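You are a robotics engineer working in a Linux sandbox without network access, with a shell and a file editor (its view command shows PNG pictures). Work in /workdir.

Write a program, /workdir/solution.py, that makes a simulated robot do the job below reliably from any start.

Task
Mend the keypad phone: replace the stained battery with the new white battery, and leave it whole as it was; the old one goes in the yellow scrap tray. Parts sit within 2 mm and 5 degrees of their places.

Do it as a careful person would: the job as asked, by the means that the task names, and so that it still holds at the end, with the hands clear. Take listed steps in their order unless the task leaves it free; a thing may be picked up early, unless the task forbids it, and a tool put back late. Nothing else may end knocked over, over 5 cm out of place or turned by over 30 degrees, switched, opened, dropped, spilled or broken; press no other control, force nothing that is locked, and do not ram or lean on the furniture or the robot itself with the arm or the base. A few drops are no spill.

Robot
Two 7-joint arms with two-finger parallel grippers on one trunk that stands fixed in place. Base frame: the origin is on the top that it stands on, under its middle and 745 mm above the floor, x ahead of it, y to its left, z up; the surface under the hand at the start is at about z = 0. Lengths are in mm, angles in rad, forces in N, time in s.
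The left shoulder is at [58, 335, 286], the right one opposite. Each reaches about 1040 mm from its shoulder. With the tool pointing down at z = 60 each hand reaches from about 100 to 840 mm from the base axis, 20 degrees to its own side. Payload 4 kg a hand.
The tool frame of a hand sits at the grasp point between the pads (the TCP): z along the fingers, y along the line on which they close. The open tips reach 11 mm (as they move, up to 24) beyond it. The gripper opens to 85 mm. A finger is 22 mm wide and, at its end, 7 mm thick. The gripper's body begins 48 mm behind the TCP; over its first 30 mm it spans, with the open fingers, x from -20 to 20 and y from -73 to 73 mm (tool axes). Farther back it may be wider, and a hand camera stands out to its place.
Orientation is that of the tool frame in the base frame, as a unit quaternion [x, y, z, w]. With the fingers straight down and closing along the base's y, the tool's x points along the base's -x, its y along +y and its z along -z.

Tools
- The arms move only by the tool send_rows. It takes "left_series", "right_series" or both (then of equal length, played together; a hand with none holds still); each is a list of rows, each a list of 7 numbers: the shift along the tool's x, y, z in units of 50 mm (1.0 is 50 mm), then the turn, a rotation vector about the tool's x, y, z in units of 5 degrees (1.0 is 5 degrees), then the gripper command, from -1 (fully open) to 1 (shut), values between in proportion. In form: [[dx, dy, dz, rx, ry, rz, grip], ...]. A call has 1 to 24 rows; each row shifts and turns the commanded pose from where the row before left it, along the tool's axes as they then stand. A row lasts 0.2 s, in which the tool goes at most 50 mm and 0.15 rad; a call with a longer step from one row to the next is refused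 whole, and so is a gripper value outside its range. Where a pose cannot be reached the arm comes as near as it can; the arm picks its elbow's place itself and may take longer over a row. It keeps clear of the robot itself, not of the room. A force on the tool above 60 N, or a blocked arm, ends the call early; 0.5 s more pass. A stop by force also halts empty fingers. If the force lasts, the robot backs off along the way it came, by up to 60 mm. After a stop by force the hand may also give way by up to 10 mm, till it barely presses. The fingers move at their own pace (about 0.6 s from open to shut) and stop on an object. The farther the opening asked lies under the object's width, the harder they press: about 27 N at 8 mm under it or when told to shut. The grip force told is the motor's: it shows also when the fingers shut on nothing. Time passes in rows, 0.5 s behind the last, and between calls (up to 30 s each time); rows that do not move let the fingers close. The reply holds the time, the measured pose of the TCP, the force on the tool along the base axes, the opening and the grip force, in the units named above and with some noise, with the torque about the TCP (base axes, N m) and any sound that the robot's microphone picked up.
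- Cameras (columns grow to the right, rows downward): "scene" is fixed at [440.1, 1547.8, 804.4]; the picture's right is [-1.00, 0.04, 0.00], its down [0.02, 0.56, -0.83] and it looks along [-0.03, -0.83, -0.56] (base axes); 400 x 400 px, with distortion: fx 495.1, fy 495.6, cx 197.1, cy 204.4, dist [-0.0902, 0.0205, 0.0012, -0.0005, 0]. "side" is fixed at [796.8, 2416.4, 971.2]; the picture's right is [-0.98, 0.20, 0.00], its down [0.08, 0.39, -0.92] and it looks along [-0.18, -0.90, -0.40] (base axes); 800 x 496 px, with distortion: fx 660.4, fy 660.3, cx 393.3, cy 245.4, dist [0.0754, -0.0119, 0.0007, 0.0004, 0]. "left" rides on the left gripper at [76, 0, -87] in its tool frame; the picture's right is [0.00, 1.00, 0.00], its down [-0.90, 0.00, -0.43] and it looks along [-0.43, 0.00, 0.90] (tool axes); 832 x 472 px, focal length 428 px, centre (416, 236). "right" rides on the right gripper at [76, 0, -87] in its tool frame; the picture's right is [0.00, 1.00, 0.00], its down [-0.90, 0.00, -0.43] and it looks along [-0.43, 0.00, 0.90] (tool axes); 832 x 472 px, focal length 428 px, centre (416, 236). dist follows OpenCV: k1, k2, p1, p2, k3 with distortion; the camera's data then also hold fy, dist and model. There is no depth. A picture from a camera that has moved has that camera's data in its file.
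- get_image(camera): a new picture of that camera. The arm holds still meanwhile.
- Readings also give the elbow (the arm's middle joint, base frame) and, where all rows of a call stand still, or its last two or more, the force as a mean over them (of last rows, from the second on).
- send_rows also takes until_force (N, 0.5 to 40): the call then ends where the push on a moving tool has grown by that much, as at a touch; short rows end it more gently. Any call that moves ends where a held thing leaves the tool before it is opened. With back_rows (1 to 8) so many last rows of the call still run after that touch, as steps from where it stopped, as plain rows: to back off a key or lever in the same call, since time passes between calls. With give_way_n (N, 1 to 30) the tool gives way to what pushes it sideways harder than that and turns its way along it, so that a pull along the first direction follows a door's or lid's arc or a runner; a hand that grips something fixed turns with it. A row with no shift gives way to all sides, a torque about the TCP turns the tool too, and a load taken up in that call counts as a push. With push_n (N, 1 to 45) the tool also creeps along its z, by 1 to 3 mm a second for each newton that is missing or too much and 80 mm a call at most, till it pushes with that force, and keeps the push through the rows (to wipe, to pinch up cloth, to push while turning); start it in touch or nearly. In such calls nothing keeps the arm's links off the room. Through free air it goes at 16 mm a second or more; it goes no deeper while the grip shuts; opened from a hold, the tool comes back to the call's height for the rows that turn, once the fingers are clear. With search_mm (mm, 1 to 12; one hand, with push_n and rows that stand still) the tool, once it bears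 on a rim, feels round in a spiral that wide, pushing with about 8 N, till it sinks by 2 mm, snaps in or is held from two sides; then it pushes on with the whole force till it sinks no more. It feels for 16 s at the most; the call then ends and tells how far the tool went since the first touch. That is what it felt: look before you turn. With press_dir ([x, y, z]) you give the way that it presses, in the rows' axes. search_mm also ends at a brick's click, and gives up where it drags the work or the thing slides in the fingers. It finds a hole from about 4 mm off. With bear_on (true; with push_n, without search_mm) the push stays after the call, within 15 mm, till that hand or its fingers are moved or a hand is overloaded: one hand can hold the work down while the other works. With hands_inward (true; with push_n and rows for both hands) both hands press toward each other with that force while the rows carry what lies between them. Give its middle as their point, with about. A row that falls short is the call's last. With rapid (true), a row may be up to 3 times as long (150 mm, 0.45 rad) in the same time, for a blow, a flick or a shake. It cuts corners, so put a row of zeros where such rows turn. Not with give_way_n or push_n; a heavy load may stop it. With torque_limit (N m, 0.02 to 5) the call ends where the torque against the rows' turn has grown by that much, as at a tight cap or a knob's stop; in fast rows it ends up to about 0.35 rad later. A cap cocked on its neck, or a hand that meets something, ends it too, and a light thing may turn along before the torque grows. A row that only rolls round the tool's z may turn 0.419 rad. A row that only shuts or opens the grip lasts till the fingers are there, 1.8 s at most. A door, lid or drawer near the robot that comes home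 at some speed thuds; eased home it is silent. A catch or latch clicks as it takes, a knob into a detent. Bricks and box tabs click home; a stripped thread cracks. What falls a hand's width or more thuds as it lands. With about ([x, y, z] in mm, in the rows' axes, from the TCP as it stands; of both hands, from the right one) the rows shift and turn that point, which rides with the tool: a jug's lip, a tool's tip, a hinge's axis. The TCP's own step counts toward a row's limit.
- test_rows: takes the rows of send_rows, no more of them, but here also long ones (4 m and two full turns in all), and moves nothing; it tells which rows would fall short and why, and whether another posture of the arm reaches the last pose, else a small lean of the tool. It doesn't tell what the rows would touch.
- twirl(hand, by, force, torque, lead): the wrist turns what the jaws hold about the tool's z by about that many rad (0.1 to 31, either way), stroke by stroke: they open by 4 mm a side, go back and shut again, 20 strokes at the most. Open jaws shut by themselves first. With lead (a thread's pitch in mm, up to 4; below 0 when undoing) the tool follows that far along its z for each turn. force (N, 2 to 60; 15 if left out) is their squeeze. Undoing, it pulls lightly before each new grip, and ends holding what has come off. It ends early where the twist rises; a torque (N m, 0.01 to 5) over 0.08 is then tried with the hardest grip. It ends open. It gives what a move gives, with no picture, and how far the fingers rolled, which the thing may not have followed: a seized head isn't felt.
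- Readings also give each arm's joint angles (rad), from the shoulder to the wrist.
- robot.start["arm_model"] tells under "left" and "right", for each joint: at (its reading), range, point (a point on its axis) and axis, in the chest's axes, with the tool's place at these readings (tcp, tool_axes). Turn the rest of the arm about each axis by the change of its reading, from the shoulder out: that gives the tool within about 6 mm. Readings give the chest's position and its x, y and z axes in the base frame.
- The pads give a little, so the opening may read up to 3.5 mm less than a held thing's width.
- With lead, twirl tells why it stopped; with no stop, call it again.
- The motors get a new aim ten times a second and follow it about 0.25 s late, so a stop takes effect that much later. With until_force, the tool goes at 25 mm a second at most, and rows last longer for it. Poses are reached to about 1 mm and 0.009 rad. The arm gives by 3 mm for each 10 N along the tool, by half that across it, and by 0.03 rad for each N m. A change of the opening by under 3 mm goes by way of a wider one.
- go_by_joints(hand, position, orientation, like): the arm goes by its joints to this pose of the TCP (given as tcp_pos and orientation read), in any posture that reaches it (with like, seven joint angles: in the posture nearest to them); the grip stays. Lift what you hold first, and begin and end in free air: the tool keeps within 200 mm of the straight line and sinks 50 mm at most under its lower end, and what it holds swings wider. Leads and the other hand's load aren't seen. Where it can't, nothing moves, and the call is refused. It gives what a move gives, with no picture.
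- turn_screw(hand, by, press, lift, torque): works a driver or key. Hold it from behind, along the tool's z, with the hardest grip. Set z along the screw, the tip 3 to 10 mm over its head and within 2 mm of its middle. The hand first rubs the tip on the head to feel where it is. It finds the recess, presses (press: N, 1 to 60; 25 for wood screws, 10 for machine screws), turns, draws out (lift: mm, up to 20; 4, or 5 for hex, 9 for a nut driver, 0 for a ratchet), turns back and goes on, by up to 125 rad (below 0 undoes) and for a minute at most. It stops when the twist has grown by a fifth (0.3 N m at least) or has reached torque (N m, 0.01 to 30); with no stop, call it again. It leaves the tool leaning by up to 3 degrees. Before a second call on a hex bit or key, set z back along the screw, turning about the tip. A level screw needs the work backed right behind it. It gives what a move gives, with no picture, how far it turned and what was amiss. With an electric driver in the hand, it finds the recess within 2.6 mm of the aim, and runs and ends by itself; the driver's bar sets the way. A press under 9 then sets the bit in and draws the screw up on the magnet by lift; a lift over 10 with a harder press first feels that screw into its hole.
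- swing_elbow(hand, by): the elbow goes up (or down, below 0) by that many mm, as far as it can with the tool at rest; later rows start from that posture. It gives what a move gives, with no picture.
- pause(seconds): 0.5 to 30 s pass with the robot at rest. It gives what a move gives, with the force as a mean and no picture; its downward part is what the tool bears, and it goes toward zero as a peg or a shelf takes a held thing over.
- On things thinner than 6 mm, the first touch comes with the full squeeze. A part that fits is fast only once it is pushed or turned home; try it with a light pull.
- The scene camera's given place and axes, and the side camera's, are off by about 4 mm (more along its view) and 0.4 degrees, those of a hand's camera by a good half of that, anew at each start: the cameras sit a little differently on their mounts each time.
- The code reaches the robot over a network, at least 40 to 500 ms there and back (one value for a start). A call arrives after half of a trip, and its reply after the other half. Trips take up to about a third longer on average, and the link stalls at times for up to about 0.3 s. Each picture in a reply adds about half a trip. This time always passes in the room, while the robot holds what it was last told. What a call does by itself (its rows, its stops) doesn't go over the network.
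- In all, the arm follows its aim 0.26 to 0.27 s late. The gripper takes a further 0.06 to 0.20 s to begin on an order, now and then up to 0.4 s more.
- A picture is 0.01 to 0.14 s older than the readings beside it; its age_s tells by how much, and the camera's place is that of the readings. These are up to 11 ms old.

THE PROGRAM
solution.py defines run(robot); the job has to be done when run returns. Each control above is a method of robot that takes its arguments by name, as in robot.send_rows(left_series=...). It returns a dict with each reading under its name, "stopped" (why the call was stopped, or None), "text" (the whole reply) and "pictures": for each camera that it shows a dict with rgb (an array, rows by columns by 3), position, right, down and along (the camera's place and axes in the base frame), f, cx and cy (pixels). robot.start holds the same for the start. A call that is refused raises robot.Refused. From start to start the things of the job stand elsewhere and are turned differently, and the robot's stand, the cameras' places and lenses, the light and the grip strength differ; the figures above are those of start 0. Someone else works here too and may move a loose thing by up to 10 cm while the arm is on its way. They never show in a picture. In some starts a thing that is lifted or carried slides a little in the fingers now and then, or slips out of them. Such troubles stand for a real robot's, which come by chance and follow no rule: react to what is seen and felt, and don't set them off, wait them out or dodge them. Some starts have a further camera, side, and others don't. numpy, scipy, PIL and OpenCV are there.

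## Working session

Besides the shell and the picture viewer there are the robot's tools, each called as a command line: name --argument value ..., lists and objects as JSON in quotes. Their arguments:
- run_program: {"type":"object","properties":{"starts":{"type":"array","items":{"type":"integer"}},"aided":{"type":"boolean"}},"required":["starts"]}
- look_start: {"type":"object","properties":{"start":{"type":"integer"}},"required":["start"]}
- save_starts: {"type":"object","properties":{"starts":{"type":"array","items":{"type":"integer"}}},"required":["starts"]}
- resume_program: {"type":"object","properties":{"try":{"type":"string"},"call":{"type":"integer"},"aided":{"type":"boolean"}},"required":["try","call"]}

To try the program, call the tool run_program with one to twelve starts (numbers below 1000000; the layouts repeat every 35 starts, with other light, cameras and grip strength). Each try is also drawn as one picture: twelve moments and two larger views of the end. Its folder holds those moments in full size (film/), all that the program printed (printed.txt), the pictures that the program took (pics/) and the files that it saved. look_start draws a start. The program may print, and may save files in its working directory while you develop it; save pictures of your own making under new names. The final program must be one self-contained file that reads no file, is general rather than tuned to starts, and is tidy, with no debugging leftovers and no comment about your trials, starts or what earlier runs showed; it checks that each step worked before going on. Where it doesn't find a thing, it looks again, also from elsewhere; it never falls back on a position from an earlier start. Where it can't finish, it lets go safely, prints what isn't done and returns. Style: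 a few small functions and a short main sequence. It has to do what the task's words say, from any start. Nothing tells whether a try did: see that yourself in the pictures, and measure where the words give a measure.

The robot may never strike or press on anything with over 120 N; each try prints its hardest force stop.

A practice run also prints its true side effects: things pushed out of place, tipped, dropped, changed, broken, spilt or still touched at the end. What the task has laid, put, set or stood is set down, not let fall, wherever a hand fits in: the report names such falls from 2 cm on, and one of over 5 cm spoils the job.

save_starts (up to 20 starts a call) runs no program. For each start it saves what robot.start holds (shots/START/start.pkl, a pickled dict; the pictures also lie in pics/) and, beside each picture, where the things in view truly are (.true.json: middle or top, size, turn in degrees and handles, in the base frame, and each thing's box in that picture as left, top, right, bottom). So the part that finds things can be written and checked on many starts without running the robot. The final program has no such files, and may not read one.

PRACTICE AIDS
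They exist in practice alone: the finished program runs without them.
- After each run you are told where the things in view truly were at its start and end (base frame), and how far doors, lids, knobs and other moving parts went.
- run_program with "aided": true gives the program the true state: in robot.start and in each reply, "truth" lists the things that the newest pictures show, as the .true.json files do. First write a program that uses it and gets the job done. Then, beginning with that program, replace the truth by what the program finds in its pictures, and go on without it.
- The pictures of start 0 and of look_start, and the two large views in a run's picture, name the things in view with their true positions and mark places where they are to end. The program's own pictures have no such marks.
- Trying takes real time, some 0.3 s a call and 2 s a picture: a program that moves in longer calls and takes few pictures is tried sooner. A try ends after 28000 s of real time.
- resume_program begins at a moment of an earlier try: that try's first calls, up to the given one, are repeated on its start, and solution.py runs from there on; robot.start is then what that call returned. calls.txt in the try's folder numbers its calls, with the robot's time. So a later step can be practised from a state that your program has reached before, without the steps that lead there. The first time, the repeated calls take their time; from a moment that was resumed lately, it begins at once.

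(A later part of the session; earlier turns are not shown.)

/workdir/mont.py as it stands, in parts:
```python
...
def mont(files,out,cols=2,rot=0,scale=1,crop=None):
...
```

```bash
cd /workdir && cat src/b_job.py
```

```text
def measure(views, thing, guess):
    """The thing's pose near the guess, or None where the views don't show it there; a level one is preferred."""
    best, least = None, 0
    for start, free, needed in ((levelled(guess), LEVEL, .65), (guess, LOOSE, .65 if views[1:] else .8)):
        for reaches in (NEAR, FAR):
            pose, match = fit(views, thing, start, free, reaches) if least < 1 else (None, 0)
            if match > max(least, needed) and tilt_of(pose) < .8 and right_way_round(views, thing, pose) is pose:
                best, least = pose, match + .04
    return best if best is not None and np.linalg.norm(between(guess, best)[:2]) < 25 else None


def remeasure(views, thing, pose, leeway):
    """The thing's pose if it is still within leeway of this one; leaning on another thing, it may be half hidden."""
    seen = measure(views, thing, pose)
    if seen is not None and np.linalg.norm(between(pose, seen)[:2]) < leeway:
        return seen
    return (pose if seen is None else seen) if tilt_of(pose) > .08 else None


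def showing(views, thing, pose):
    return [view for view in views if view.shows(carry(pose, outline(thing)[0])).mean() > .7]


def confirm(views, thing, guess):
    """The thing's pose near a rough guess if two views show its outline and its marks there, else None."""
    views = showing(views, thing, guess)
    for start in (fit(views, thing, guess, LEVEL)[0], guess) if len(views) > 1 else ():
        pose = measure(views, thing, right_way_round(views, thing, start))
        if pose is None:
            continue
        if not thing.marks or likeness(views, thing, pose) > .7 and likeness(views, thing, pose, True) > .35:
            return pose
    return None


def recognise(views, thing, middle, radius):
    """The thing's pose within radius of middle and at about its height, or None."""
    for rise in (0, 18, -14):
        for guess in search(views, thing, middle + [0, 0, rise], radius, 4):
            pose = confirm(views, thing, guess)
            if pose is not None and -22 < pose[2, 3] - middle[2] < 35:
                return pose
    return None


def recognise_either_face(views, thing, middle, radius):
    """As recognise, for a thing that may also lie upside down."""
    back = back_of(thing)
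    pose = recognise(views, back, middle, radius) if thing.marks else None
    if pose is not None:
        plain = [view for view in showing(views, back, pose)
                 if np.percentile(abs(fine_print(view, back, pose, -4)), 99.5) < .1]
        if len(plain) > 1 and fit(plain, back, pose, FLAT, (1,))[1] > .85:
            return upturned(thing, pose)
    return recognise(views, thing, middle, radius)


def calibrate(views, things, poses):
    """The hand camera's offset from its given place, and the things' poses, from views taken all round."""
    mount = np.eye(4)
    for reach in (8, 4, 2, 1, 1):
        marks = [[edges(view, thing, pose, reach) for view in views] for thing, pose in zip(things, poses)]

        def moved(change):
            return (motion(*change[:3], *change[3:6] * .01),
                    [pose @ motion(*c[:3], yaw=c[3] * .02) for pose, c in zip(poses, change[6:].reshape(-1, 4))])

        def residuals(change):
            offset, tried = moved(change)
            return np.concatenate([misses(view, pose, mark, offset) for pose, seen in zip(tried, marks)
                                   for view, mark in zip(views, seen)] + [.1 * change])

        change = least_squares(residuals, np.zeros(6 + 4 * len(things)), loss="cauchy", f_scale=reach / 2, ftol=1e-4).x
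        offset, poses = moved(change)
        mount = mount @ offset
        for view in views:
            view.camera = view.camera @ offset
    return mount, poses


def bare_table(views, holder):
    """A grid (x, y) in the holder's frame, and where the views show bare table on it."""
    x, y = np.meshgrid(*[np.arange(-BENCH, BENCH + 1, CELL)] * 2)
    beside = (np.maximum(abs(x) - HOLDER.length / 2, abs(y) - HOLDER.width / 2) // 15 == 1)
    bare = np.zeros(x.shape, bool)
    for view in views:
        plan = np.log(view.plan(view.rgb, raised(holder, -HOLDER.height), BENCH, CELL) + 5)
        off = plan - np.median(plan[beside], 0)
        relief = cv2.morphologyEx(plan.mean(2), cv2.MORPH_GRADIENT, np.ones((3, 3)))
        plain = (np.ptp(off, axis=2) < .22) & (abs(off.mean(2)) < .5) & (relief < .12)
        _, patches = cv2.connectedComponents(plain.astype(np.uint8), connectivity=4)
        bare |= plain & (patches == np.bincount(patches[beside & plain], minlength=1).argmax())
    return x, y, bare


def depth_in(patch):
    """How far inside the patch each cell of the grid lies."""
    return CELL * cv2.distanceTransform(np.pad(patch, 1).astype(np.uint8), cv2.DIST_L2, 5)[1:-1, 1:-1]


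def free_spot(views, holder, shoulder):
    """A pose on the bare table, beside the holder, with room for the cover and the fingers."""
    x, y, bare = bare_table(views, holder)
    room = cv2.erode(depth_in(bare), np.ones((1, 31)))
    inward = carry(np.linalg.inv(holder), shoulder[None])[0]
    worth = np.minimum(room, 70) - .05 * np.hypot(x, y) - .03 * np.hypot(x - inward[0], y - inward[1])
    best = worth.argmax()
    if room.flat[best] < 38:
        raise Unfinished("found no free place on the table for the cover")
    return holder @ motion(x.flat[best], y.flat[best], COVER.height - HOLDER.height)


def way_clear(views, holder, thing, pose):
    """The shift that takes a hemmed-in thing over bare table to where the fingers fit beside it."""
    x, y, bare = bare_table(views, holder)
    local = levelled(np.linalg.inv(holder) @ pose)
    own = (abs(carry(np.linalg.inv(local), np.dstack([x, y, 0 * x]))[..., :2])
           < [thing.length / 2 + 8, thing.width / 2 + 8]).all(2)
    bare = (bare | own) & ((abs(x) > HOLDER.length / 2) | (abs(y) > HOLDER.width / 2))
    rooms = depth_in(bare) - depth_in(~bare)
    body = carry(local, outline(back_of(thing))[0])
    fingers = carry(local, np.array([[1, 1, 0], [1, -1, 0], [-1, 1, 0], [-1, -1, 0]]) * [12, thing.width / 2 + 14, 0])

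    def room(points):
        return cv2.remap(rooms, np.float32(points[None, :, :2] + BENCH) / CELL, None, cv2.INTER_LINEAR).min()

    def worth(shift):
        on_the_way = min(room(body + share * shift) for share in (.25, .5, .75, 1)) - min(room(body), 0)
        return min(room(fingers + shift), 12) + 2 * min(on_the_way, 0) - .03 * np.linalg.norm(shift)

    ways = np.radians(np.arange(0, 360, 15)) + yaw_of(local)
    shifts = [far * np.array([np.cos(way), np.sin(way), 0]) for way in ways for far in (15, 30, 45, 60)]
    return holder[:3, :3] @ max(shifts, key=worth)


# ---------------------------------------------------------------- moving

BAY = motion(-9, 0, -1.5)       # the battery's top in the frame of the closed cover
OVERVIEW = 320                  # TCP height at which the hand clears everything on the bench
WRIST = 310                     # from the TCP to the wrist
FOLDED, STRETCHED = 255, 715    # the least and the most from shoulder to wrist
GRIP_DEPTH = 5                  # fingertips under a gripped thing's top
SQUEEZE = 12                    # opening asked under a thing's width, for the full grip
NUDGES = [(0, 0)] * 3 + [(.8, 0), (-.8, 0), (0, .8), (0, -.8), (1.5, 0), (-1.5, 0), (0, 0)]


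class Unfinished(Exception):
    """A step that could not be done."""


class Arm:
    """One arm with its gripper and camera."""

    def __init__(self, robot, hand):
        self.robot, self.hand = robot, hand
        self.shoulder = np.add(robot.start["chest position"], robot.start["arm_model"][hand]["point"][1])
        self.mount, self.opening, self.heard, self.readings = np.eye(4), 85, [], {}
        self.read(robot.start)
        self.aim = self.worksite = self.pose

    def read(self, reply):
        self.readings.update(reply)
        self.pose, self.gap = tool_pose(self.readings, self.hand), self.readings[self.hand + "_finger_gap"]
        if self.pose[2, 3] < 130:
            self.worksite = self.pose
        self.heard += [line for line in reply["text"].splitlines() if line.startswith("heard")]
        return self.readings

    def look(self):
        """A picture, taken once the arm has come to rest."""
        self.read(self.robot.pause(seconds=.5))
        return View(self.read(self.robot.get_image(camera=self.hand)), self.hand, self.mount)

    def send(self, steps, **options):
        rows = [[*map(float, step / ([50] * 3 + [np.radians(5)] * 3)), 1 - 2 * self.opening / 85] for step in steps]
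        return self.read(self.robot.send_rows(**{self.hand + "_series": rows}, **options))["stopped"]

    def open_to(self, opening):
        self.opening = opening
        if self.send([np.zeros(6)]):
            self.aim = self.pose

    def holds(self, thing):
        return self.opening == thing.width - SQUEEZE and abs(self.gap - thing.width) < 4

    def distance(self, goal):
        return np.abs(between(goal, self.pose)[:3]).max()

    def outward(self, place):
        return np.arctan2(*(place - self.shoulder)[1::-1])

    def stretch(self, pose):
        return np.linalg.norm(pose[:3, 3] - WRIST * pose[:3, 2] - self.shoulder)

    def attitude(self, pose):
        """Place, swing away from pointing down, and heading, which the wrist keeps within half a turn of outward."""
        swing = np.cross([0, 0, -1], pose[:3, 2]) / np.sinc(1 - tilt_of(pose) / np.pi)
        outward = self.outward(pose[:3, 3])
        heading = yaw_of(motion(0, 0, 0, *-swing) @ pose) - outward
        return np.r_[pose[:3, 3], swing[:2], outward + (heading + np.pi) % (2 * np.pi) - np.pi]

    def path(self, goal, pace):
        start, end = self.attitude(self.aim), self.attitude(goal)
        shift, swing, turn = map(np.linalg.norm, np.split(end - start, [3, 5]))
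        count = int(max(shift / pace, (swing + turn) / .14)) + 1
        stages = np.linspace(start, end, count + 1)
        return [pointing_down(motion(*stage[:5]) @ motion(yaw=stage[5])) for stage in stages]

    def move(self, goal, pace=35, **options):
        """Go straight to the goal at pace mm a row, or as near as the arm can; False if it was stopped on the way."""
        path = self.path(goal, pace)
        for first in range(0, len(path) - 1, 24):
            part = path[first:first + 25]
            stopped = self.send([between(a, b) for a, b in zip(part, part[1:])], **options)
            if stopped or np.linalg.norm(between(part[-1], self.pose) * [1, 1, 1, 150, 150, 150]) > 8:
                self.aim = self.pose
                return not stopped
        # The joints stick a little; after a slow move, the next one makes up half of what is left.
        self.aim = goal @ motion(*between(goal, self.pose) / 2) if pace < 5 else goal
        return True

    def travel(self, goal, pace=35):
        """Go to the goal with the level part of the way at the greater of the two heights."""
        rise = goal[2, 3] - self.aim[2, 3]
        corner = raised(self.aim, rise) if rise > 0 else raised(goal, -rise)
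        return (abs(rise) < 3 or self.move(corner, pace)) and self.move(goal, pace)

    def feel(self, goal, force=3, pace=1.5):
        """Creep to the goal; False if something was touched first."""
        return self.move(goal, pace, until_force=force)

    def settle(self, goal):
        for _ in range(5):
            if self.distance(goal) < .7 or not self.feel(goal, 5):
                break


def pointing_down(pose, pitch=0.):
    """The tool pose at this place with its camera toward the pose's x; pitch leans the wrist away from it."""
    return pose @ motion(pitch=-pitch) @ motion(roll=np.pi)


def grip_pose(arm, thing, pose, lean=None):
    """Where the tool grips the thing's long sides; if no lean is given, it leans as far as it must to reach."""
    if lean is not None:
        tips = motion(-np.clip(20 * lean, -8, 8), 0, 11 * np.sin(abs(lean)) - GRIP_DEPTH)
        return pointing_down(pose @ tips, lean) @ motion(z=-tip_reach(thing.width))
    grips = [grip_pose(arm, thing, pose, np.radians(lean)) for lean in sorted(range(-40, 41, 2), key=abs)]
    return min(grips, key=lambda grip: max(0, FOLDED - arm.stretch(grip), arm.stretch(raised(grip, 50)) - STRETCHED))


# ---------------------------------------------------------------- the job

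class Job:
    """The repair, with what is known of the bench so far."""

    def __init__(self, robot):
        views = [View(robot.start, camera) for camera in robot.start["pictures"]]
        self.guess = search(views, COVER, (450, 0, 38), 900, 12)[0]
        hands = ("left", "right") if self.guess[1, 3] > 0 else ("right", "left")
        self.arm, self.idle = (Arm(robot, hand) for hand in hands)
        x, y, z = self.idle.shoulder - self.idle.pose[:3, 3]
        self.out_of_the_way = motion(x / 3, y / 3, z + 100) @ self.idle.pose

    def viewpoints(self, middle, close):
        """Tool poses to look from: close over the middle if asked, then high and round about it."""
        arm = self.arm
        frame = motion(*middle[:2], yaw=arm.outward(middle))
        poses = [pointing_down(frame @ motion(z=170, yaw=turn), .05) for turn in (-.8, .8, 0) if close]
        for ahead, aside in ((-60, 0), (40, 0), (-10, 90), (-10, -90), (-160, 90), (-160, -90), (130, 90), (130, -90)):
            poses.append(pointing_down(frame @ motion(ahead, aside, OVERVIEW), .35))
        for pose in poses:
            while arm.stretch(pose) > STRETCHED:
                pose = motion(*.05 * (arm.shoulder - pose[:3, 3])[:2]) @ pose
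            yield pose

    def find(self, thing, middle, radius, close=False):
        views, finder = [], recognise_either_face if close else recognise
        for viewpoint in self.viewpoints(middle, close):
            self.arm.travel(viewpoint)
            views = views[-2:] + [self.arm.look()]
            pose = finder(views, thing, middle, radius) if len(views) > 1 else None
            if pose is not None:
                return pose
        raise Unfinished(f"could not find the {thing.name}")

    def find_again(self, thing, last_place):
        print(f"looking for the {thing.name} again")
        return self.find(thing, np.r_[last_place[:2, 3], self.table + max(thing.height, 20)], 180, True)

    def overview(self):
        views = []
        for ahead in (100, 40, -30, -100):
            self.arm.travel(pointing_down(self.holder @ motion(ahead, 0, OVERVIEW - self.holder[2, 3]), .35))
            views.append(self.arm.look())
        return views

    def survey(self):
        """Find the phone, the tray and the new battery, and true up the hand camera on the phone."""
        arm, middle = self.arm, self.guess[:3, 3]
        arm.move(raised(arm.aim, max(0, OVERVIEW - arm.aim[2, 3])))
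        for _ in range(3):
            cover = levelled(self.find(COVER, middle, 350))
            views = []
            for height, turn, pitch in ((120, 0, .4), (85, .9, 0), (85, -.9, 0), (70, 0, -.25), (60, 0, .1)):
                arm.travel(pointing_down(cover @ motion(z=height, yaw=turn), pitch))
                views.append(arm.look())
            mount, poses = calibrate(views, (COVER, HOLDER), (cover, raised(cover, -25)))
            if fit(views, COVER, poses[0], FLAT, (1,))[1] > .7 and np.abs(mount[:3, 3]).max() < 12:
                break
        else:
            raise Unfinished("could not measure the phone")
        arm.mount = arm.mount @ mount
        self.cover, self.holder = poses
        self.cover_seat = np.linalg.inv(self.holder) @ self.cover
        self.table = self.holder[2, 3] - HOLDER.height
        views = self.overview()
        self.spot = free_spot(views, self.holder, arm.shoulder)
        self.tray, self.new = (self.sight(views, thing, height) for thing, height in ((TRAY, 28), (NEW, 19)))

    def sight(self, views, thing, height):
        middle = np.r_[self.holder[:2, 3], self.table + height]
        pose = recognise(views, thing, middle, 400)
        return self.find(thing, middle, 450) if pose is None else pose

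    def locate(self, thing, guess):
        pose = measure([self.arm.look()], thing, guess)
        return self.find_again(thing, guess) if pose is None else pose

    def close_in(self, thing, pose, lean):
        """Bring the open fingers round the thing, looking on the way; its pose, or None if it isn't there."""
        arm, views = self.arm, []
        arm.travel(grip_pose(arm, thing, pose @ motion(z=50), lean))
        for height, pace, leeway in ((14, 4.5, 25), (0, 2.5, 3)):
            views.append(arm.look())
            pose = remeasure(views, thing, pose, leeway)
            if pose is None:
                return None
            if not arm.feel(grip_pose(arm, thing, pose @ motion(z=height), lean), 4, pace):
                break
        arm.settle(grip_pose(arm, thing, pose, lean))
        view = arm.look()
        self.print = fine_print(view, thing, pose)
        return None if remeasure([view], thing, pose, 3) is None else pose

    def still_holds(self, thing):
        if not self.arm.holds(thing):
            print(f"the {thing.name} slipped out of the fingers")
        return self.arm.holds(thing)

    def lift(self, thing, pose):
        """Lift the gripped thing just over the phone; its pose in the tool's frame, or None if it slips out."""
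        arm = self.arm
        held = np.linalg.inv(arm.pose) @ pose
        arm.feel(raised(arm.aim, 7), 20, 2)
        arm.move(raised(arm.aim, max(3, self.carry_height(thing) - (arm.aim @ held)[2, 3])), 12)
        return held if self.still_holds(thing) else None

    def drag_clear(self, thing, pose):
        """Slide a hemmed-in thing to where the fingers fit beside it, with the shut fingertips on its top."""
        arm = self.arm
        shift = way_clear(self.overview(), self.holder, thing, pose)
        tips = grip_pose(arm, thing, levelled(pose)) @ motion(z=tip_reach(thing.width) - tip_reach(0) - GRIP_DEPTH)
        arm.travel(raised(tips, 20))
        arm.open_to(0)
        if not arm.feel(raised(tips, -10), 3, 2.5):
            arm.move(motion(*shift) @ arm.aim, 2.5, push_n=4)
            arm.aim = arm.pose
        arm.move(raised(arm.aim, 30), 10)

    def pick(self, thing, pose, lean=None):
        """Take the thing; its pose in the tool's frame, or None.

        Where the fingers meet something beside it they close in on it, and failing that drag it clear for the next try.
        """
        arm = self.arm
        arm.open_to(thing.width + 14)
        pose = self.close_in(thing, pose, lean)
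        if pose is None:
            return None
        grip = grip_pose(arm, thing, pose, lean)
        for play in (7, 2):
            if arm.distance(grip) > 2:
                arm.open_to(thing.width + play)
                arm.settle(grip)
        if arm.distance(grip) < 3:
            arm.open_to(thing.width - SQUEEZE)
            if arm.holds(thing):
                return self.lift(thing, pose)
            arm.open_to(arm.gap + 4)
        self.drag_clear(thing, pose)
        return None

    def carry_height(self, thing):
        return (self.holder @ self.cover_seat)[2, 3] + 9 + thing.height

    def bring(self, thing, held, place):
        """Carry the held thing to over the place; False if it was lost on the way."""
        goal = raised(place, self.carry_height(thing) - place[2, 3]) @ np.linalg.inv(held)
        for _ in range(2):
            if self.arm.holds(thing) and self.arm.travel(goal, 20):
                break
        return self.still_holds(thing)

    def set_down(self, thing, goal):
        """Lower the tool toward the goal till the thing bears on something, and let go."""
        arm = self.arm
        if arm.aim[2, 3] < goal[2, 3] + 10 or arm.feel(raised(goal, 7), 3, 4.5):
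            arm.feel(raised(goal, -8))
        self.let_go(thing)

    def let_go(self, thing):
        self.arm.open_to(thing.width + 12)
        self.arm.move(raised(self.arm.aim, 40), 15)

    def find_holder(self):
        """Look for the holder anew, and take over its place if it has been moved."""
        pose = levelled(self.find(HOLDER, self.holder[:3, 3], 180))
        pose = min(pose, pose @ motion(yaw=np.pi), key=lambda way: abs(between(self.holder, way)[5]))
        if np.linalg.norm(between(self.holder, pose)[[0, 1, 5]] * [1, 1, 50]) > 1.5:
            self.holder = raised(pose, self.holder[2, 3] - pose[2, 3])

    def holder_stands(self, view):
        pose, match = fit([view], HOLDER, self.holder, FLAT, NEAR)
        return match > .45 and np.linalg.norm(between(self.holder, pose)[[0, 1, 5]] * [1, 1, 150]) < 2.5

    def in_hand(self, view, thing, held):
        """The held thing's pose in the tool's frame as the view shows it, since it may have slid."""
        guess = view.tool @ held
        pose = measure([view], thing, guess) if thing is COVER else follow(view, thing, guess, self.print)
        return held if pose is None else np.linalg.inv(view.tool) @ pose

    def insert(self, thing, held, seat):
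        """Lower the held thing into its seat (in the holder's frame), press it home and let go; True if it sits."""
        arm, sunk = self.arm, False
        if not self.bring(thing, held, self.holder @ seat):
            return False
        if not self.holder_stands(arm.look()):
            self.find_holder()
            self.bring(thing, held, self.holder @ seat)
        for nudge in NUDGES:
            view = arm.look()
            if not self.still_holds(thing):
                return False
            held = self.in_hand(view, thing, held)
            goal = self.holder @ seat @ motion(*nudge) @ np.linalg.inv(held)
            arm.feel(raised(goal, 10), 3, 2.5) and arm.feel(raised(goal, 7.5)) and arm.feel(raised(goal, -2), 3, 1)
            sunk = arm.pose[2, 3] - goal[2, 3] < 3.4
            if sunk:
                arm.feel(raised(goal, -7), 12, 1)
                break
            arm.move(raised(arm.aim, 6), 2)
        if arm.holds(thing):
            self.set_down(thing, arm.aim)
        if not sunk:
            self.find_holder()
            return False
        return self.is_seated(thing, self.holder @ seat)

    def is_seated(self, thing, seat):
        pose = measure([self.arm.look()], thing, seat)
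        if pose is None:
            return False
        off = between(seat, pose)
        return np.linalg.norm(off[:2]) < 1.8 and off[2] < 1.8 and np.linalg.norm(off[3:]) < .04

    def lay(self, thing, held, place):
        if self.bring(thing, held, place):
            self.set_down(thing, place @ np.linalg.inv(held))
            return True
        return False

    def turn_over(self, thing, pose):
        """Right a part that lies upside down: stand it on end on the table, past upright, and let it tip over."""
        arm, back = self.arm, back_of(thing)
        spot = self.spot if thing is COVER else raised(self.cover, thing.height)
        # The wrist leans across the arm's reach, on the side away from the phone.
        outward = arm.outward(self.spot[:3, 3])
        side = np.sign(np.sin(outward - arm.outward(self.holder[:3, 3])))
        spot = motion(*spot[:3, 3], yaw=outward - side * np.pi / 2)
        self.idle.move(self.out_of_the_way)
        held = self.pick(back, upturned(thing, pose))
        if held is not None and self.lay(back, held, spot):
            held = self.pick(back, spot, np.radians(60))
            if held is not None:
                foot = spot @ motion(thing.length / 2 - 9, 0, -thing.height, yaw=np.pi)
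                goal = foot @ motion(pitch=np.radians(110)) @ motion(-thing.length / 2) @ np.linalg.inv(held)
                arm.travel(raised(goal, 25), 20)
                self.set_down(back, goal)

    def transfer(self, thing, pose, put):
        """Pick the thing and put it, anew from wherever it ends up, till put says that it is in place."""
        for _ in range(12):
            upside_down = pose[2, 2] < 0
            if upside_down and thing is not OLD:
                self.turn_over(thing, pose)
            else:
                held = self.pick(back_of(thing), upturned(thing, pose)) if upside_down else self.pick(thing, pose)
                if held is not None and put(held):
                    return
            pose = self.find_again(thing, self.arm.worksite)
        raise Unfinished(f"could not put the {thing.name} in its place")

    def lay_cover_aside(self, held):
        if not self.lay(COVER, held, self.spot):
            return False
        self.cover = self.locate(COVER, self.spot)
        return self.cover[2, 3] < self.table + COVER.height + 4

    def over_tray(self, held):
        """The old battery's pose on the tray's floor, once the hand has carried it there and seen the tray."""
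        for _ in range(4):
            place = motion(*self.tray[:2, 3], self.table + 4 + OLD.height, yaw=yaw_of(self.arm.aim @ held))
            if not self.bring(OLD, held, place):
                return None
            seen, match = fit([self.arm.look()], TRAY, self.tray, FLAT)
            if match > .5 and np.linalg.norm(between(self.tray, seen)[:2]) < 8:
                return place
            self.tray = levelled(self.find_again(TRAY, self.tray))
        raise Unfinished("could not bring the stained battery over the tray")

    def scrap_old(self, held):
        place = self.over_tray(held)
        if place is None:
            battery = self.find_again(OLD, self.arm.worksite)
        else:
            self.set_down(OLD, place @ np.linalg.inv(held))
            battery = self.locate(OLD, place)
        self.tray = levelled(self.locate(TRAY, self.tray))
        x, y, z = between(self.tray, battery)[:3]
        return abs(x) < TRAY.length / 2 and abs(y) < TRAY.width / 2 and z < -10

    def fit_new(self, held):
        return self.insert(NEW, held, self.cover_seat @ BAY)

    def fit_cover(self, held):
        self.arm.heard.clear()
        seated = self.insert(COVER, held, self.cover_seat)
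        latch = [sound for sound in self.arm.heard if "snap" in sound or "pop" in sound]
        return seated and bool(latch) and latch[-1].rfind("snap") > latch[-1].rfind("pop")

    def withdraw(self):
        """Set down whatever is still held and take the hand clear."""
        arm = self.arm
        for thing in (COVER, NEW):
            if arm.holds(thing):
                self.set_down(thing, raised(arm.aim, 25 - arm.aim[2, 3]))
        arm.move(raised(arm.aim, max(0, 180 - arm.aim[2, 3])))
        arm.open_to(85)


def run(robot):
    job = Job(robot)
    steps = [("find the phone and the parts", job.survey),
             ("take the cover off", lambda: job.transfer(COVER, job.cover, job.lay_cover_aside)),
             ("put the stained battery in the tray",
              lambda: job.transfer(OLD, job.holder @ job.cover_seat @ BAY, job.scrap_old)),
             ("fit the white battery", lambda: job.transfer(NEW, job.new, job.fit_new)),
             ("snap the cover on", lambda: job.transfer(COVER, job.cover, job.fit_cover))]
    try:
        while steps:
            steps[0][1]()
            print("done:", steps.pop(0)[0])
    except (Unfinished, robot.Refused) as reason:
        print(f"stopped: {reason}; not done: " + ", ".join(name for name, _ in steps))
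    job.withdraw()
```

View /workdir/runs/036_start91/film.png

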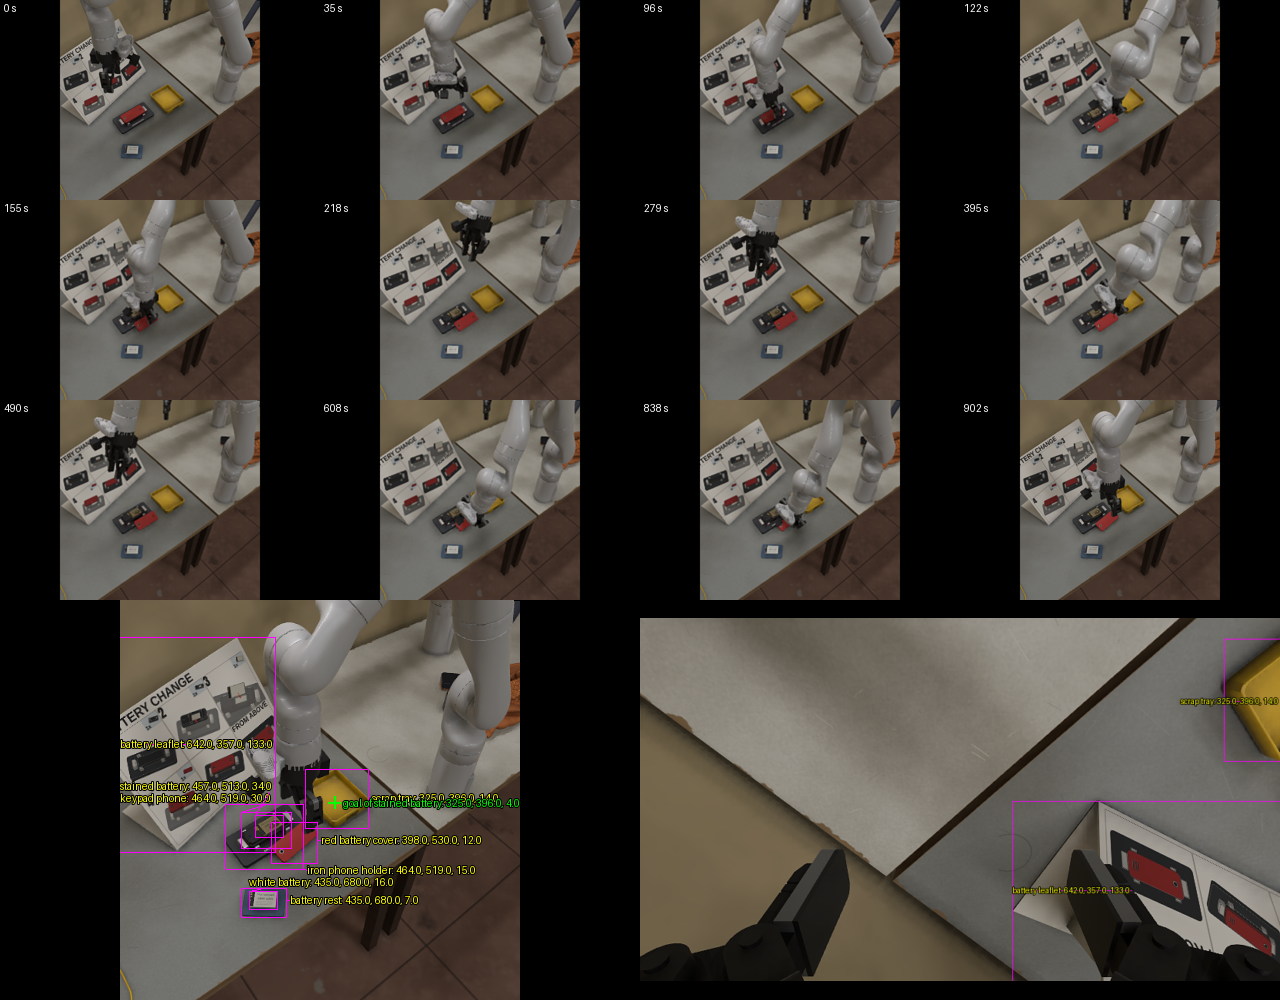

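```bash
cd /workdir && ls runs/036_start91/pics | grep -c png; ls runs/036_start91/pics | grep png | tr '\n' ' '; echo; head -c 5000 runs/036_start91/calls.txt; cat mont.py; cat src/z_dev.py
```

```text
130
000_left.png 000_right.png 000_scene.png 000_side.png 006_left.png 009_left.png 014_left.png 019_left.png 023_left.png 028_left.png 032_left.png 037_left.png 040_left.png 044_left.png 047_left.png 053_left.png 057_left.png 060_left.png 070_left.png 074_left.png 080_left.png 083_left.png 092_left.png 099_left.png 103_left.png 106_left.png 109_left.png 121_left.png 125_left.png 129_left.png 135_left.png 138_left.png 142_left.png 149_left.png 152_left.png 155_left.png 159_left.png 170_left.png 173_left.png 177_left.png 182_left.png 186_left.png 190_left.png 196_left.png 200_left.png 203_left.png 206_left.png 217_left.png 220_left.png 224_left.png 229_left.png 232_left.png 238_left.png 244_left.png 247_left.png 250_left.png 253_left.png 264_left.png 268_left.png 271_left.png 277_left.png 280_left.png 286_left.png 293_left.png 296_left.png 299_left.png 302_left.png 313_left.png 316_left.png 319_left.png 325_left.png 328_left.png 336_left.png 342_left.png 346_left.png 349_left.png 352_left.png 362_left.png 366_left.png 369_left.png 374_left.png 377_left.png 382_left.png 390_left.png 393_left.png 396_left.png 399_left.png 410_left.png 413_left.png 416_left.png 422_left.png 425_left.png 429_left.png 440_left.png 443_left.png 446_left.png 450_left.png 460_left.png 463_left.png 467_left.png 472_left.png 475_left.png 479_left.png 487_left.png 490_left.png 493_left.png 497_left.png 507_left.png 510_left.png 513_left.png 519_left.png 522_left.png 526_left.png 534_left.png 537_left.png 540_left.png 543_left.png 554_left.png 557_left.png 560_left.png 565_left.png 568_left.png 573_left.png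 583_left.png 586_left.png 589_left.png 592_left.png 602_left.png 606_left.png 609_left.png 
1 15.5 s send_rows
2 20.5 s send_rows
3 21.5 s pause
4 21.6 s get_image
5 23.1 s send_rows
6 24.2 s pause
7 24.3 s get_image
8 29.4 s send_rows
9 31.0 s send_rows
10 32.1 s pause
11 32.1 s get_image
12 35.0 s send_rows
13 36.0 s send_rows
14 37.1 s pause
15 37.1 s get_image
16 40.4 s send_rows
17 41.5 s pause
18 41.6 s get_image
19 44.0 s send_rows
20 44.8 s send_rows
21 45.9 s pause
22 46.0 s get_image
23 47.3 s send_rows
24 48.1 s send_rows
25 49.1 s pause
26 49.2 s get_image
27 52.0 s send_rows
28 53.2 s send_rows
29 54.2 s pause
30 54.3 s get_image
31 55.4 s send_rows
32 56.5 s pause
33 56.6 s get_image
34 57.8 s send_rows
35 58.9 s pause
36 59.0 s get_image
37 60.3 s send_rows
38 61.3 s pause
39 61.4 s get_image
40 89.3 s send_rows
41 90.5 s send_rows
42 92.7 s send_rows
43 93.8 s pause
44 93.8 s get_image
45 96.4 s send_rows
46 97.5 s pause
47 97.5 s get_image
48 99.5 s send_rows
49 100.6 s pause
50 100.6 s get_image
51 102.0 s send_rows
52 103.4 s send_rows
53 104.2 s send_rows
54 105.9 s send_rows
55 107.1 s send_rows
56 109.3 s send_rows
57 110.4 s pause
58 110.5 s get_image
59 114.4 s send_rows
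60 115.5 s pause
61 115.5 s get_image
62 119.7 s send_rows
63 122.0 s send_rows
64 123.2 s send_rows
65 124.2 s pause
66 124.3 s get_image
67 126.7 s send_rows
68 127.8 s pause
69 127.9 s get_image
70 130.4 s send_rows
71 131.4 s send_rows
72 132.2 s send_rows
73 133.1 s send_rows
74 133.8 s send_rows
75 134.6 s send_rows
76 135.7 s pause
77 135.8 s get_image
78 137.2 s send_rows
79 138.8 s send_rows
80 141.3 s send_rows
81 143.1 s send_rows
82 144.2 s pause
83 144.2 s get_image
84 145.5 s send_rows
85 146.6 s pause
86 146.6 s get_image
87 148.0 s send_rows
88 149.1 s pause
89 149.2 s get_image
90 150.5 s send_rows
91 151.6 s pause
92 151.6 s get_image
93 153.2 s send_rows
94 155.4 s send_rows
95 156.6 s send_rows
96 159.1 s send_rows
97 163.5 s send_rows
98 164.9 s send_rows
99 166.4 s send_rows
100 168.7 s send_rows
101 169.7 s pause
102 169.8 s get_image
103 172.9 s send_rows
104 174.0 s pause
105 174.1 s get_image
106 184.4 s send_rows
107 185.5 s pause
108 185.6 s get_image
109 191.2 s send_rows
110 192.8 s send_rows
111 194.0 s send_rows
112 195.1 s pause
113 195.2 s get_image
114 197.7 s send_rows
115 198.8 s pause
116 198.8 s get_image
117 201.4 s send_rows
118 202.4 s send_rows
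119 203.4 s pause
120 203.5 s get_image
121 205.0 s send_rows
122 206.4 s send_rows
123 209.0 s send_rows
124 210.6 s send_rows
125 211.7 s pause
126 211.8 s get_image
127 212.9 s send_rows
128 214.0 s pause
129 214.0 s get_image
130 215.3 s send_rows
131 216.4 s pause
132 216.5 s get_image
133 217.8 s send_rows
134 218.8 s pause
135 218.9 s get_image
136 220.4 s send_rows
137 222.7 s send_rows
138 223.8 s send_rows
139 226.6 s send_rows
140 231.0 s send_rows
141 232.2 s send_rows
142 233.6 s send_rows
143 235.8 s send_rows
144 236.8 s pause
145 236.9 s get_image
146 240.1 s send_rows
147 241.2 s pause
148 241.2 s get_image
149 251.0 s send_rows
150 252.1 s pause
151 252.2 s get_image
152 257.1 s send_rows
153 258.6 s send_rows
154 259.9 s send_rows
155 260.9 s pause
156 261.0 s get_image
157 263.5 s send_rows
158 264.6 s pause
159 264.6 s get_image
160 267.2 s send_rows
161 268.0 s send_rows
162 269.1 s pause
163 269.1 s get_image
164 270.7 s send_rows
165 272.5 s send_rows
166 275.1 s send_rows
167 276.7 s send_rows
168 277.7 s pause
169 277.8 s get_image
170 278.9 s send_rows
171 280.0 s pause
172 280.0 s get_image
173 281.3 s send_rows
174 282.4 s pause
175 282.5 s get_image
176 283.7 s send_rows
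177 284.8 s pause
178 284.9 s get_image
179 286.4 s send_rows
180 288.6 s send_rows
181 290.0 s send_rows
182 292.7 s send_rows
183 296.9 s send_rows
184 298.3 s send_rows
185 299.9 s send_rows
186 302.1 s send_rows
187 303.1 s pause
188 303.2 s get_image
189 306.4 s send_rows
190 307.4 s pause
191 307.5 s get_image
192 319.0 s send_rows
193 320.0 s pause
194 320.1 s get_image
195 325.0 s send_rows
196 326.6 s send_rows
197 327.8 s send_rows
198 328.9 s pause
199 329.0 s get_image
200 331.4 s send_rows
201 332.5 s pause
202 332.6 s get_image
203 334.7 s send_rows
204 335.5 s send_rows
205 336.3 s send_rows
206 337.3 s pause
207 337.4 s get_image
208 338.9 s send_rows
209 340.7 s send_rows
210 343.1 s send_rows
211 344.7 s send_rows
212 345.8 s pause
213 345.9 s get_image
214 346.9 s send_rows
215 348.0 s pause
216 348.1 s get_image
217 349.4 s send_rows
218 350.5 s pause
219 350.5 s get_image
220 351.8 s send_rows
221 352.9 s pause
222 353.0 s get_image
223 354.5 s send_rows
224 356.7 s send_rows
225 357.9 s send_rows
226 360.5 s send_rows
227 364.8 s send_rows
228 366.2 s send_rows
229 367.6 s send_rows
230 369.8 s send_rows
231 370.9 s pause
232 370.9 s get_image
233 374.1 s send_rows
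234 375.2 s pause
235 375.2 s get_image
236 386.8 s send_rows
237 387.9 s pause
238 388.0 s get_image
239 392.9 s send_rows
240 394.5 s send_rows
241 395.7 s send_rows
242 396.8 s pause
243 396.9 s get_image
244 399.3 s send_rows
245 400.4 s pausimport sys
from PIL import Image
def mont(files,out,cols=2,rot=0,scale=1,crop=None):
    ims=[Image.open(f).convert('RGB') for f in files]
    if crop: ims=[i.crop(crop) for i in ims]
    if rot: ims=[i.rotate(rot,expand=True) for i in ims]
    if scale!=1: ims=[i.resize((int(i.width*scale),int(i.height*scale)),Image.LANCZOS) for i in ims]
    w=max(i.width for i in ims);h=max(i.height for i in ims)
    M=Image.new('RGB',(w*cols,h*((len(ims)+cols-1)//cols)))
    for k,i in enumerate(ims): M.paste(i,(k%cols*w,k//cols*h))
    M.save(out)


# ================= development logging (not part of the final program)
import pickle as _pk, time as _tm, traceback as _tb, sys as _sys, re as _re
np.set_printoptions(precision=2, suppress=True, linewidth=220)
_LOG = open('log.txt', 'w', buffering=1)
_print = print
def _log(*a):
    _print(*a, file=_LOG)
def print(*a):
    _log(*a)
    if not str(a[0]).startswith('done'): _print(*a)
def _show(p):
    return None if p is None else np.r_[p[:3,3], np.degrees(Rotation.from_matrix(p[:3,:3]).as_euler('xyz'))]
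def _s(p):
    return '[' + ' '.join(f'{x:.2f}' for x in _show(p)) + ']'
_N = {'call': 0, 'truth': {}}
_NAMES = {'cover':'red battery cover','holder':'iron phone holder','tray':'scrap tray','white battery':'white battery','stained battery':'stained battery','battery in the tray':'stained battery'}
def _tr(thing):
    t = _N['truth'].get(_NAMES[thing.name])
    return '' if t is None else f"TRUE {t['centre']} {t.get('yaw')} {t.get('tilt')}"
_read = Arm.read
def _read2(self, reply):
    r = _read(self, reply)
    self.last = dict(r)
    for t in reply.get('truth') or []:
        if 'centre' in t: _N['truth'][t['name']] = t
    return r
Arm.read = _read2
def _who():
    return '<'.join(f.name for f in _tb.extract_stack()[::-1] if not f.name.startswith('_') and f.name not in ('<lambda>','run','transfer','<genexpr>','<module>','main','move'))[:48]
_send = Arm.send
def _send2(self, steps, **o):
    r = _send(self, steps, **o); _N['call'] += 1
    ex = [_re.sub(r'\(\w+ hand\): the force on the tool changed.*', 'TOUCH', l)[:130] for l in self.last['text'].split('\n') if not l.startswith(('left','right','chest','time','stops so far'))]
    p = _show(self.pose); p[3] = (p[3] + 360) % 360 - 180
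    _log(f"  {_N['call']} t{self.last['time']} {_who()} n{len(steps)}", ' '.join(f'{x:.1f}' for x in p), 'f', round(float(np.linalg.norm(self.last[self.hand+'_contact_force']))), 'gap', self.gap, ex or '')
    return r
Arm.send = _send2
_look = Arm.look
def _look2(self):
    v = _look(self); _N['call'] += 1; v.n = _N['call']
    r = self.last
    _pk.dump({'reply': {k: r[k] for k in r if k != 'pictures'}, 'pic': {k: x for k, x in r['pictures'][self.hand].items() if k != 'rgb'}, 'mount': self.mount, 'hand': self.hand, 'who': _who()}, open(f"v{_N['call']:03d}.pkl", 'wb'))
    _log(f"  {_N['call']} LOOK {_who()}", r['text'] if r['text'] != 'taken' else '')
    return v
Arm.look = _look2
_fit = fit
def fit(views, thing, pose, free, *a):
    p, m = _fit(views, thing, pose, free, *a)
    _log(f"     FIT {thing.name} {[getattr(v,'n',0) for v in views]} free{len(free)} match {m:.2f}", _s(p), _tr(thing))
    return p, m
_cal = calibrate
def calibrate(*a):
    m, ps = _cal(*a); _log('     CAL', _s(m), [_s(p) for p in ps]); return m, ps
_spot = free_spot
def free_spot(v, h, s):
    p = _spot(v, h, s); _log('     SPOT', _s(p), between(h, p)[:2]); return p
_inh = Job.in_hand
def _inh2(self, view, thing, held):
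    h = _inh(self, view, thing, held); _log('     INHAND', thing.name, _s(h @ motion(roll=np.pi)), 'was', _s(held @ motion(roll=np.pi))); return h
Job.in_hand = _inh2
_seat = Job.is_seated
def _seat2(self, thing, seat):
    r = _seat(self, thing, seat); _log('     SEATED', thing.name, r, _s(seat)); return r
Job.is_seated = _seat2
_again = Job.find_again
def _again2(self, thing, w):
    p = _again(self, thing, w); _log('     FOUND', thing.name, _s(p), _tr(thing)); return p
Job.find_again = _again2
_way = way_clear
def way_clear(views, holder, thing, pose):
    shift = _way(views, holder, thing, pose)
    _pk.dump({'n': [v.n for v in views], 'holder': holder, 'thing': tuple(thing), 'pose': pose, 'shift': shift}, open(f"way{_N['call']:03d}.pkl", 'wb'))
    _log('     WAY', thing.name, _s(pose), shift)
    return shift
```

```bash
cd /workdir && python3 -c "
from mont import mont
r='runs/036_start91/pics/'
mont([r+f'{n:03d}_left.png' for n in (70,74,80,83,92,99,121,135,138,142,170,190)],'v1.png',cols=3,scale=.62)
"; ls runs/036_start91/film; cat runs/036_start91/pics/092_left.json
```

```text
00_0s.png
01_35s.png
02_96s.png
03_122s.png
04_155s.png
05_218s.png
06_279s.png
07_395s.png
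08_490s.png
09_608s.png
10_838s.png
11_902s.png
{"position": [423.5, 622.6, 113.7], "right": [0.6672, -0.6464, 0.3701], "down": [-0.7425, -0.5379, 0.3991], "along": [-0.0589, -0.5411, -0.8389], "f": 428.0, "cx": 416.0, "cy": 236.0, "age_s": 0.121}
```

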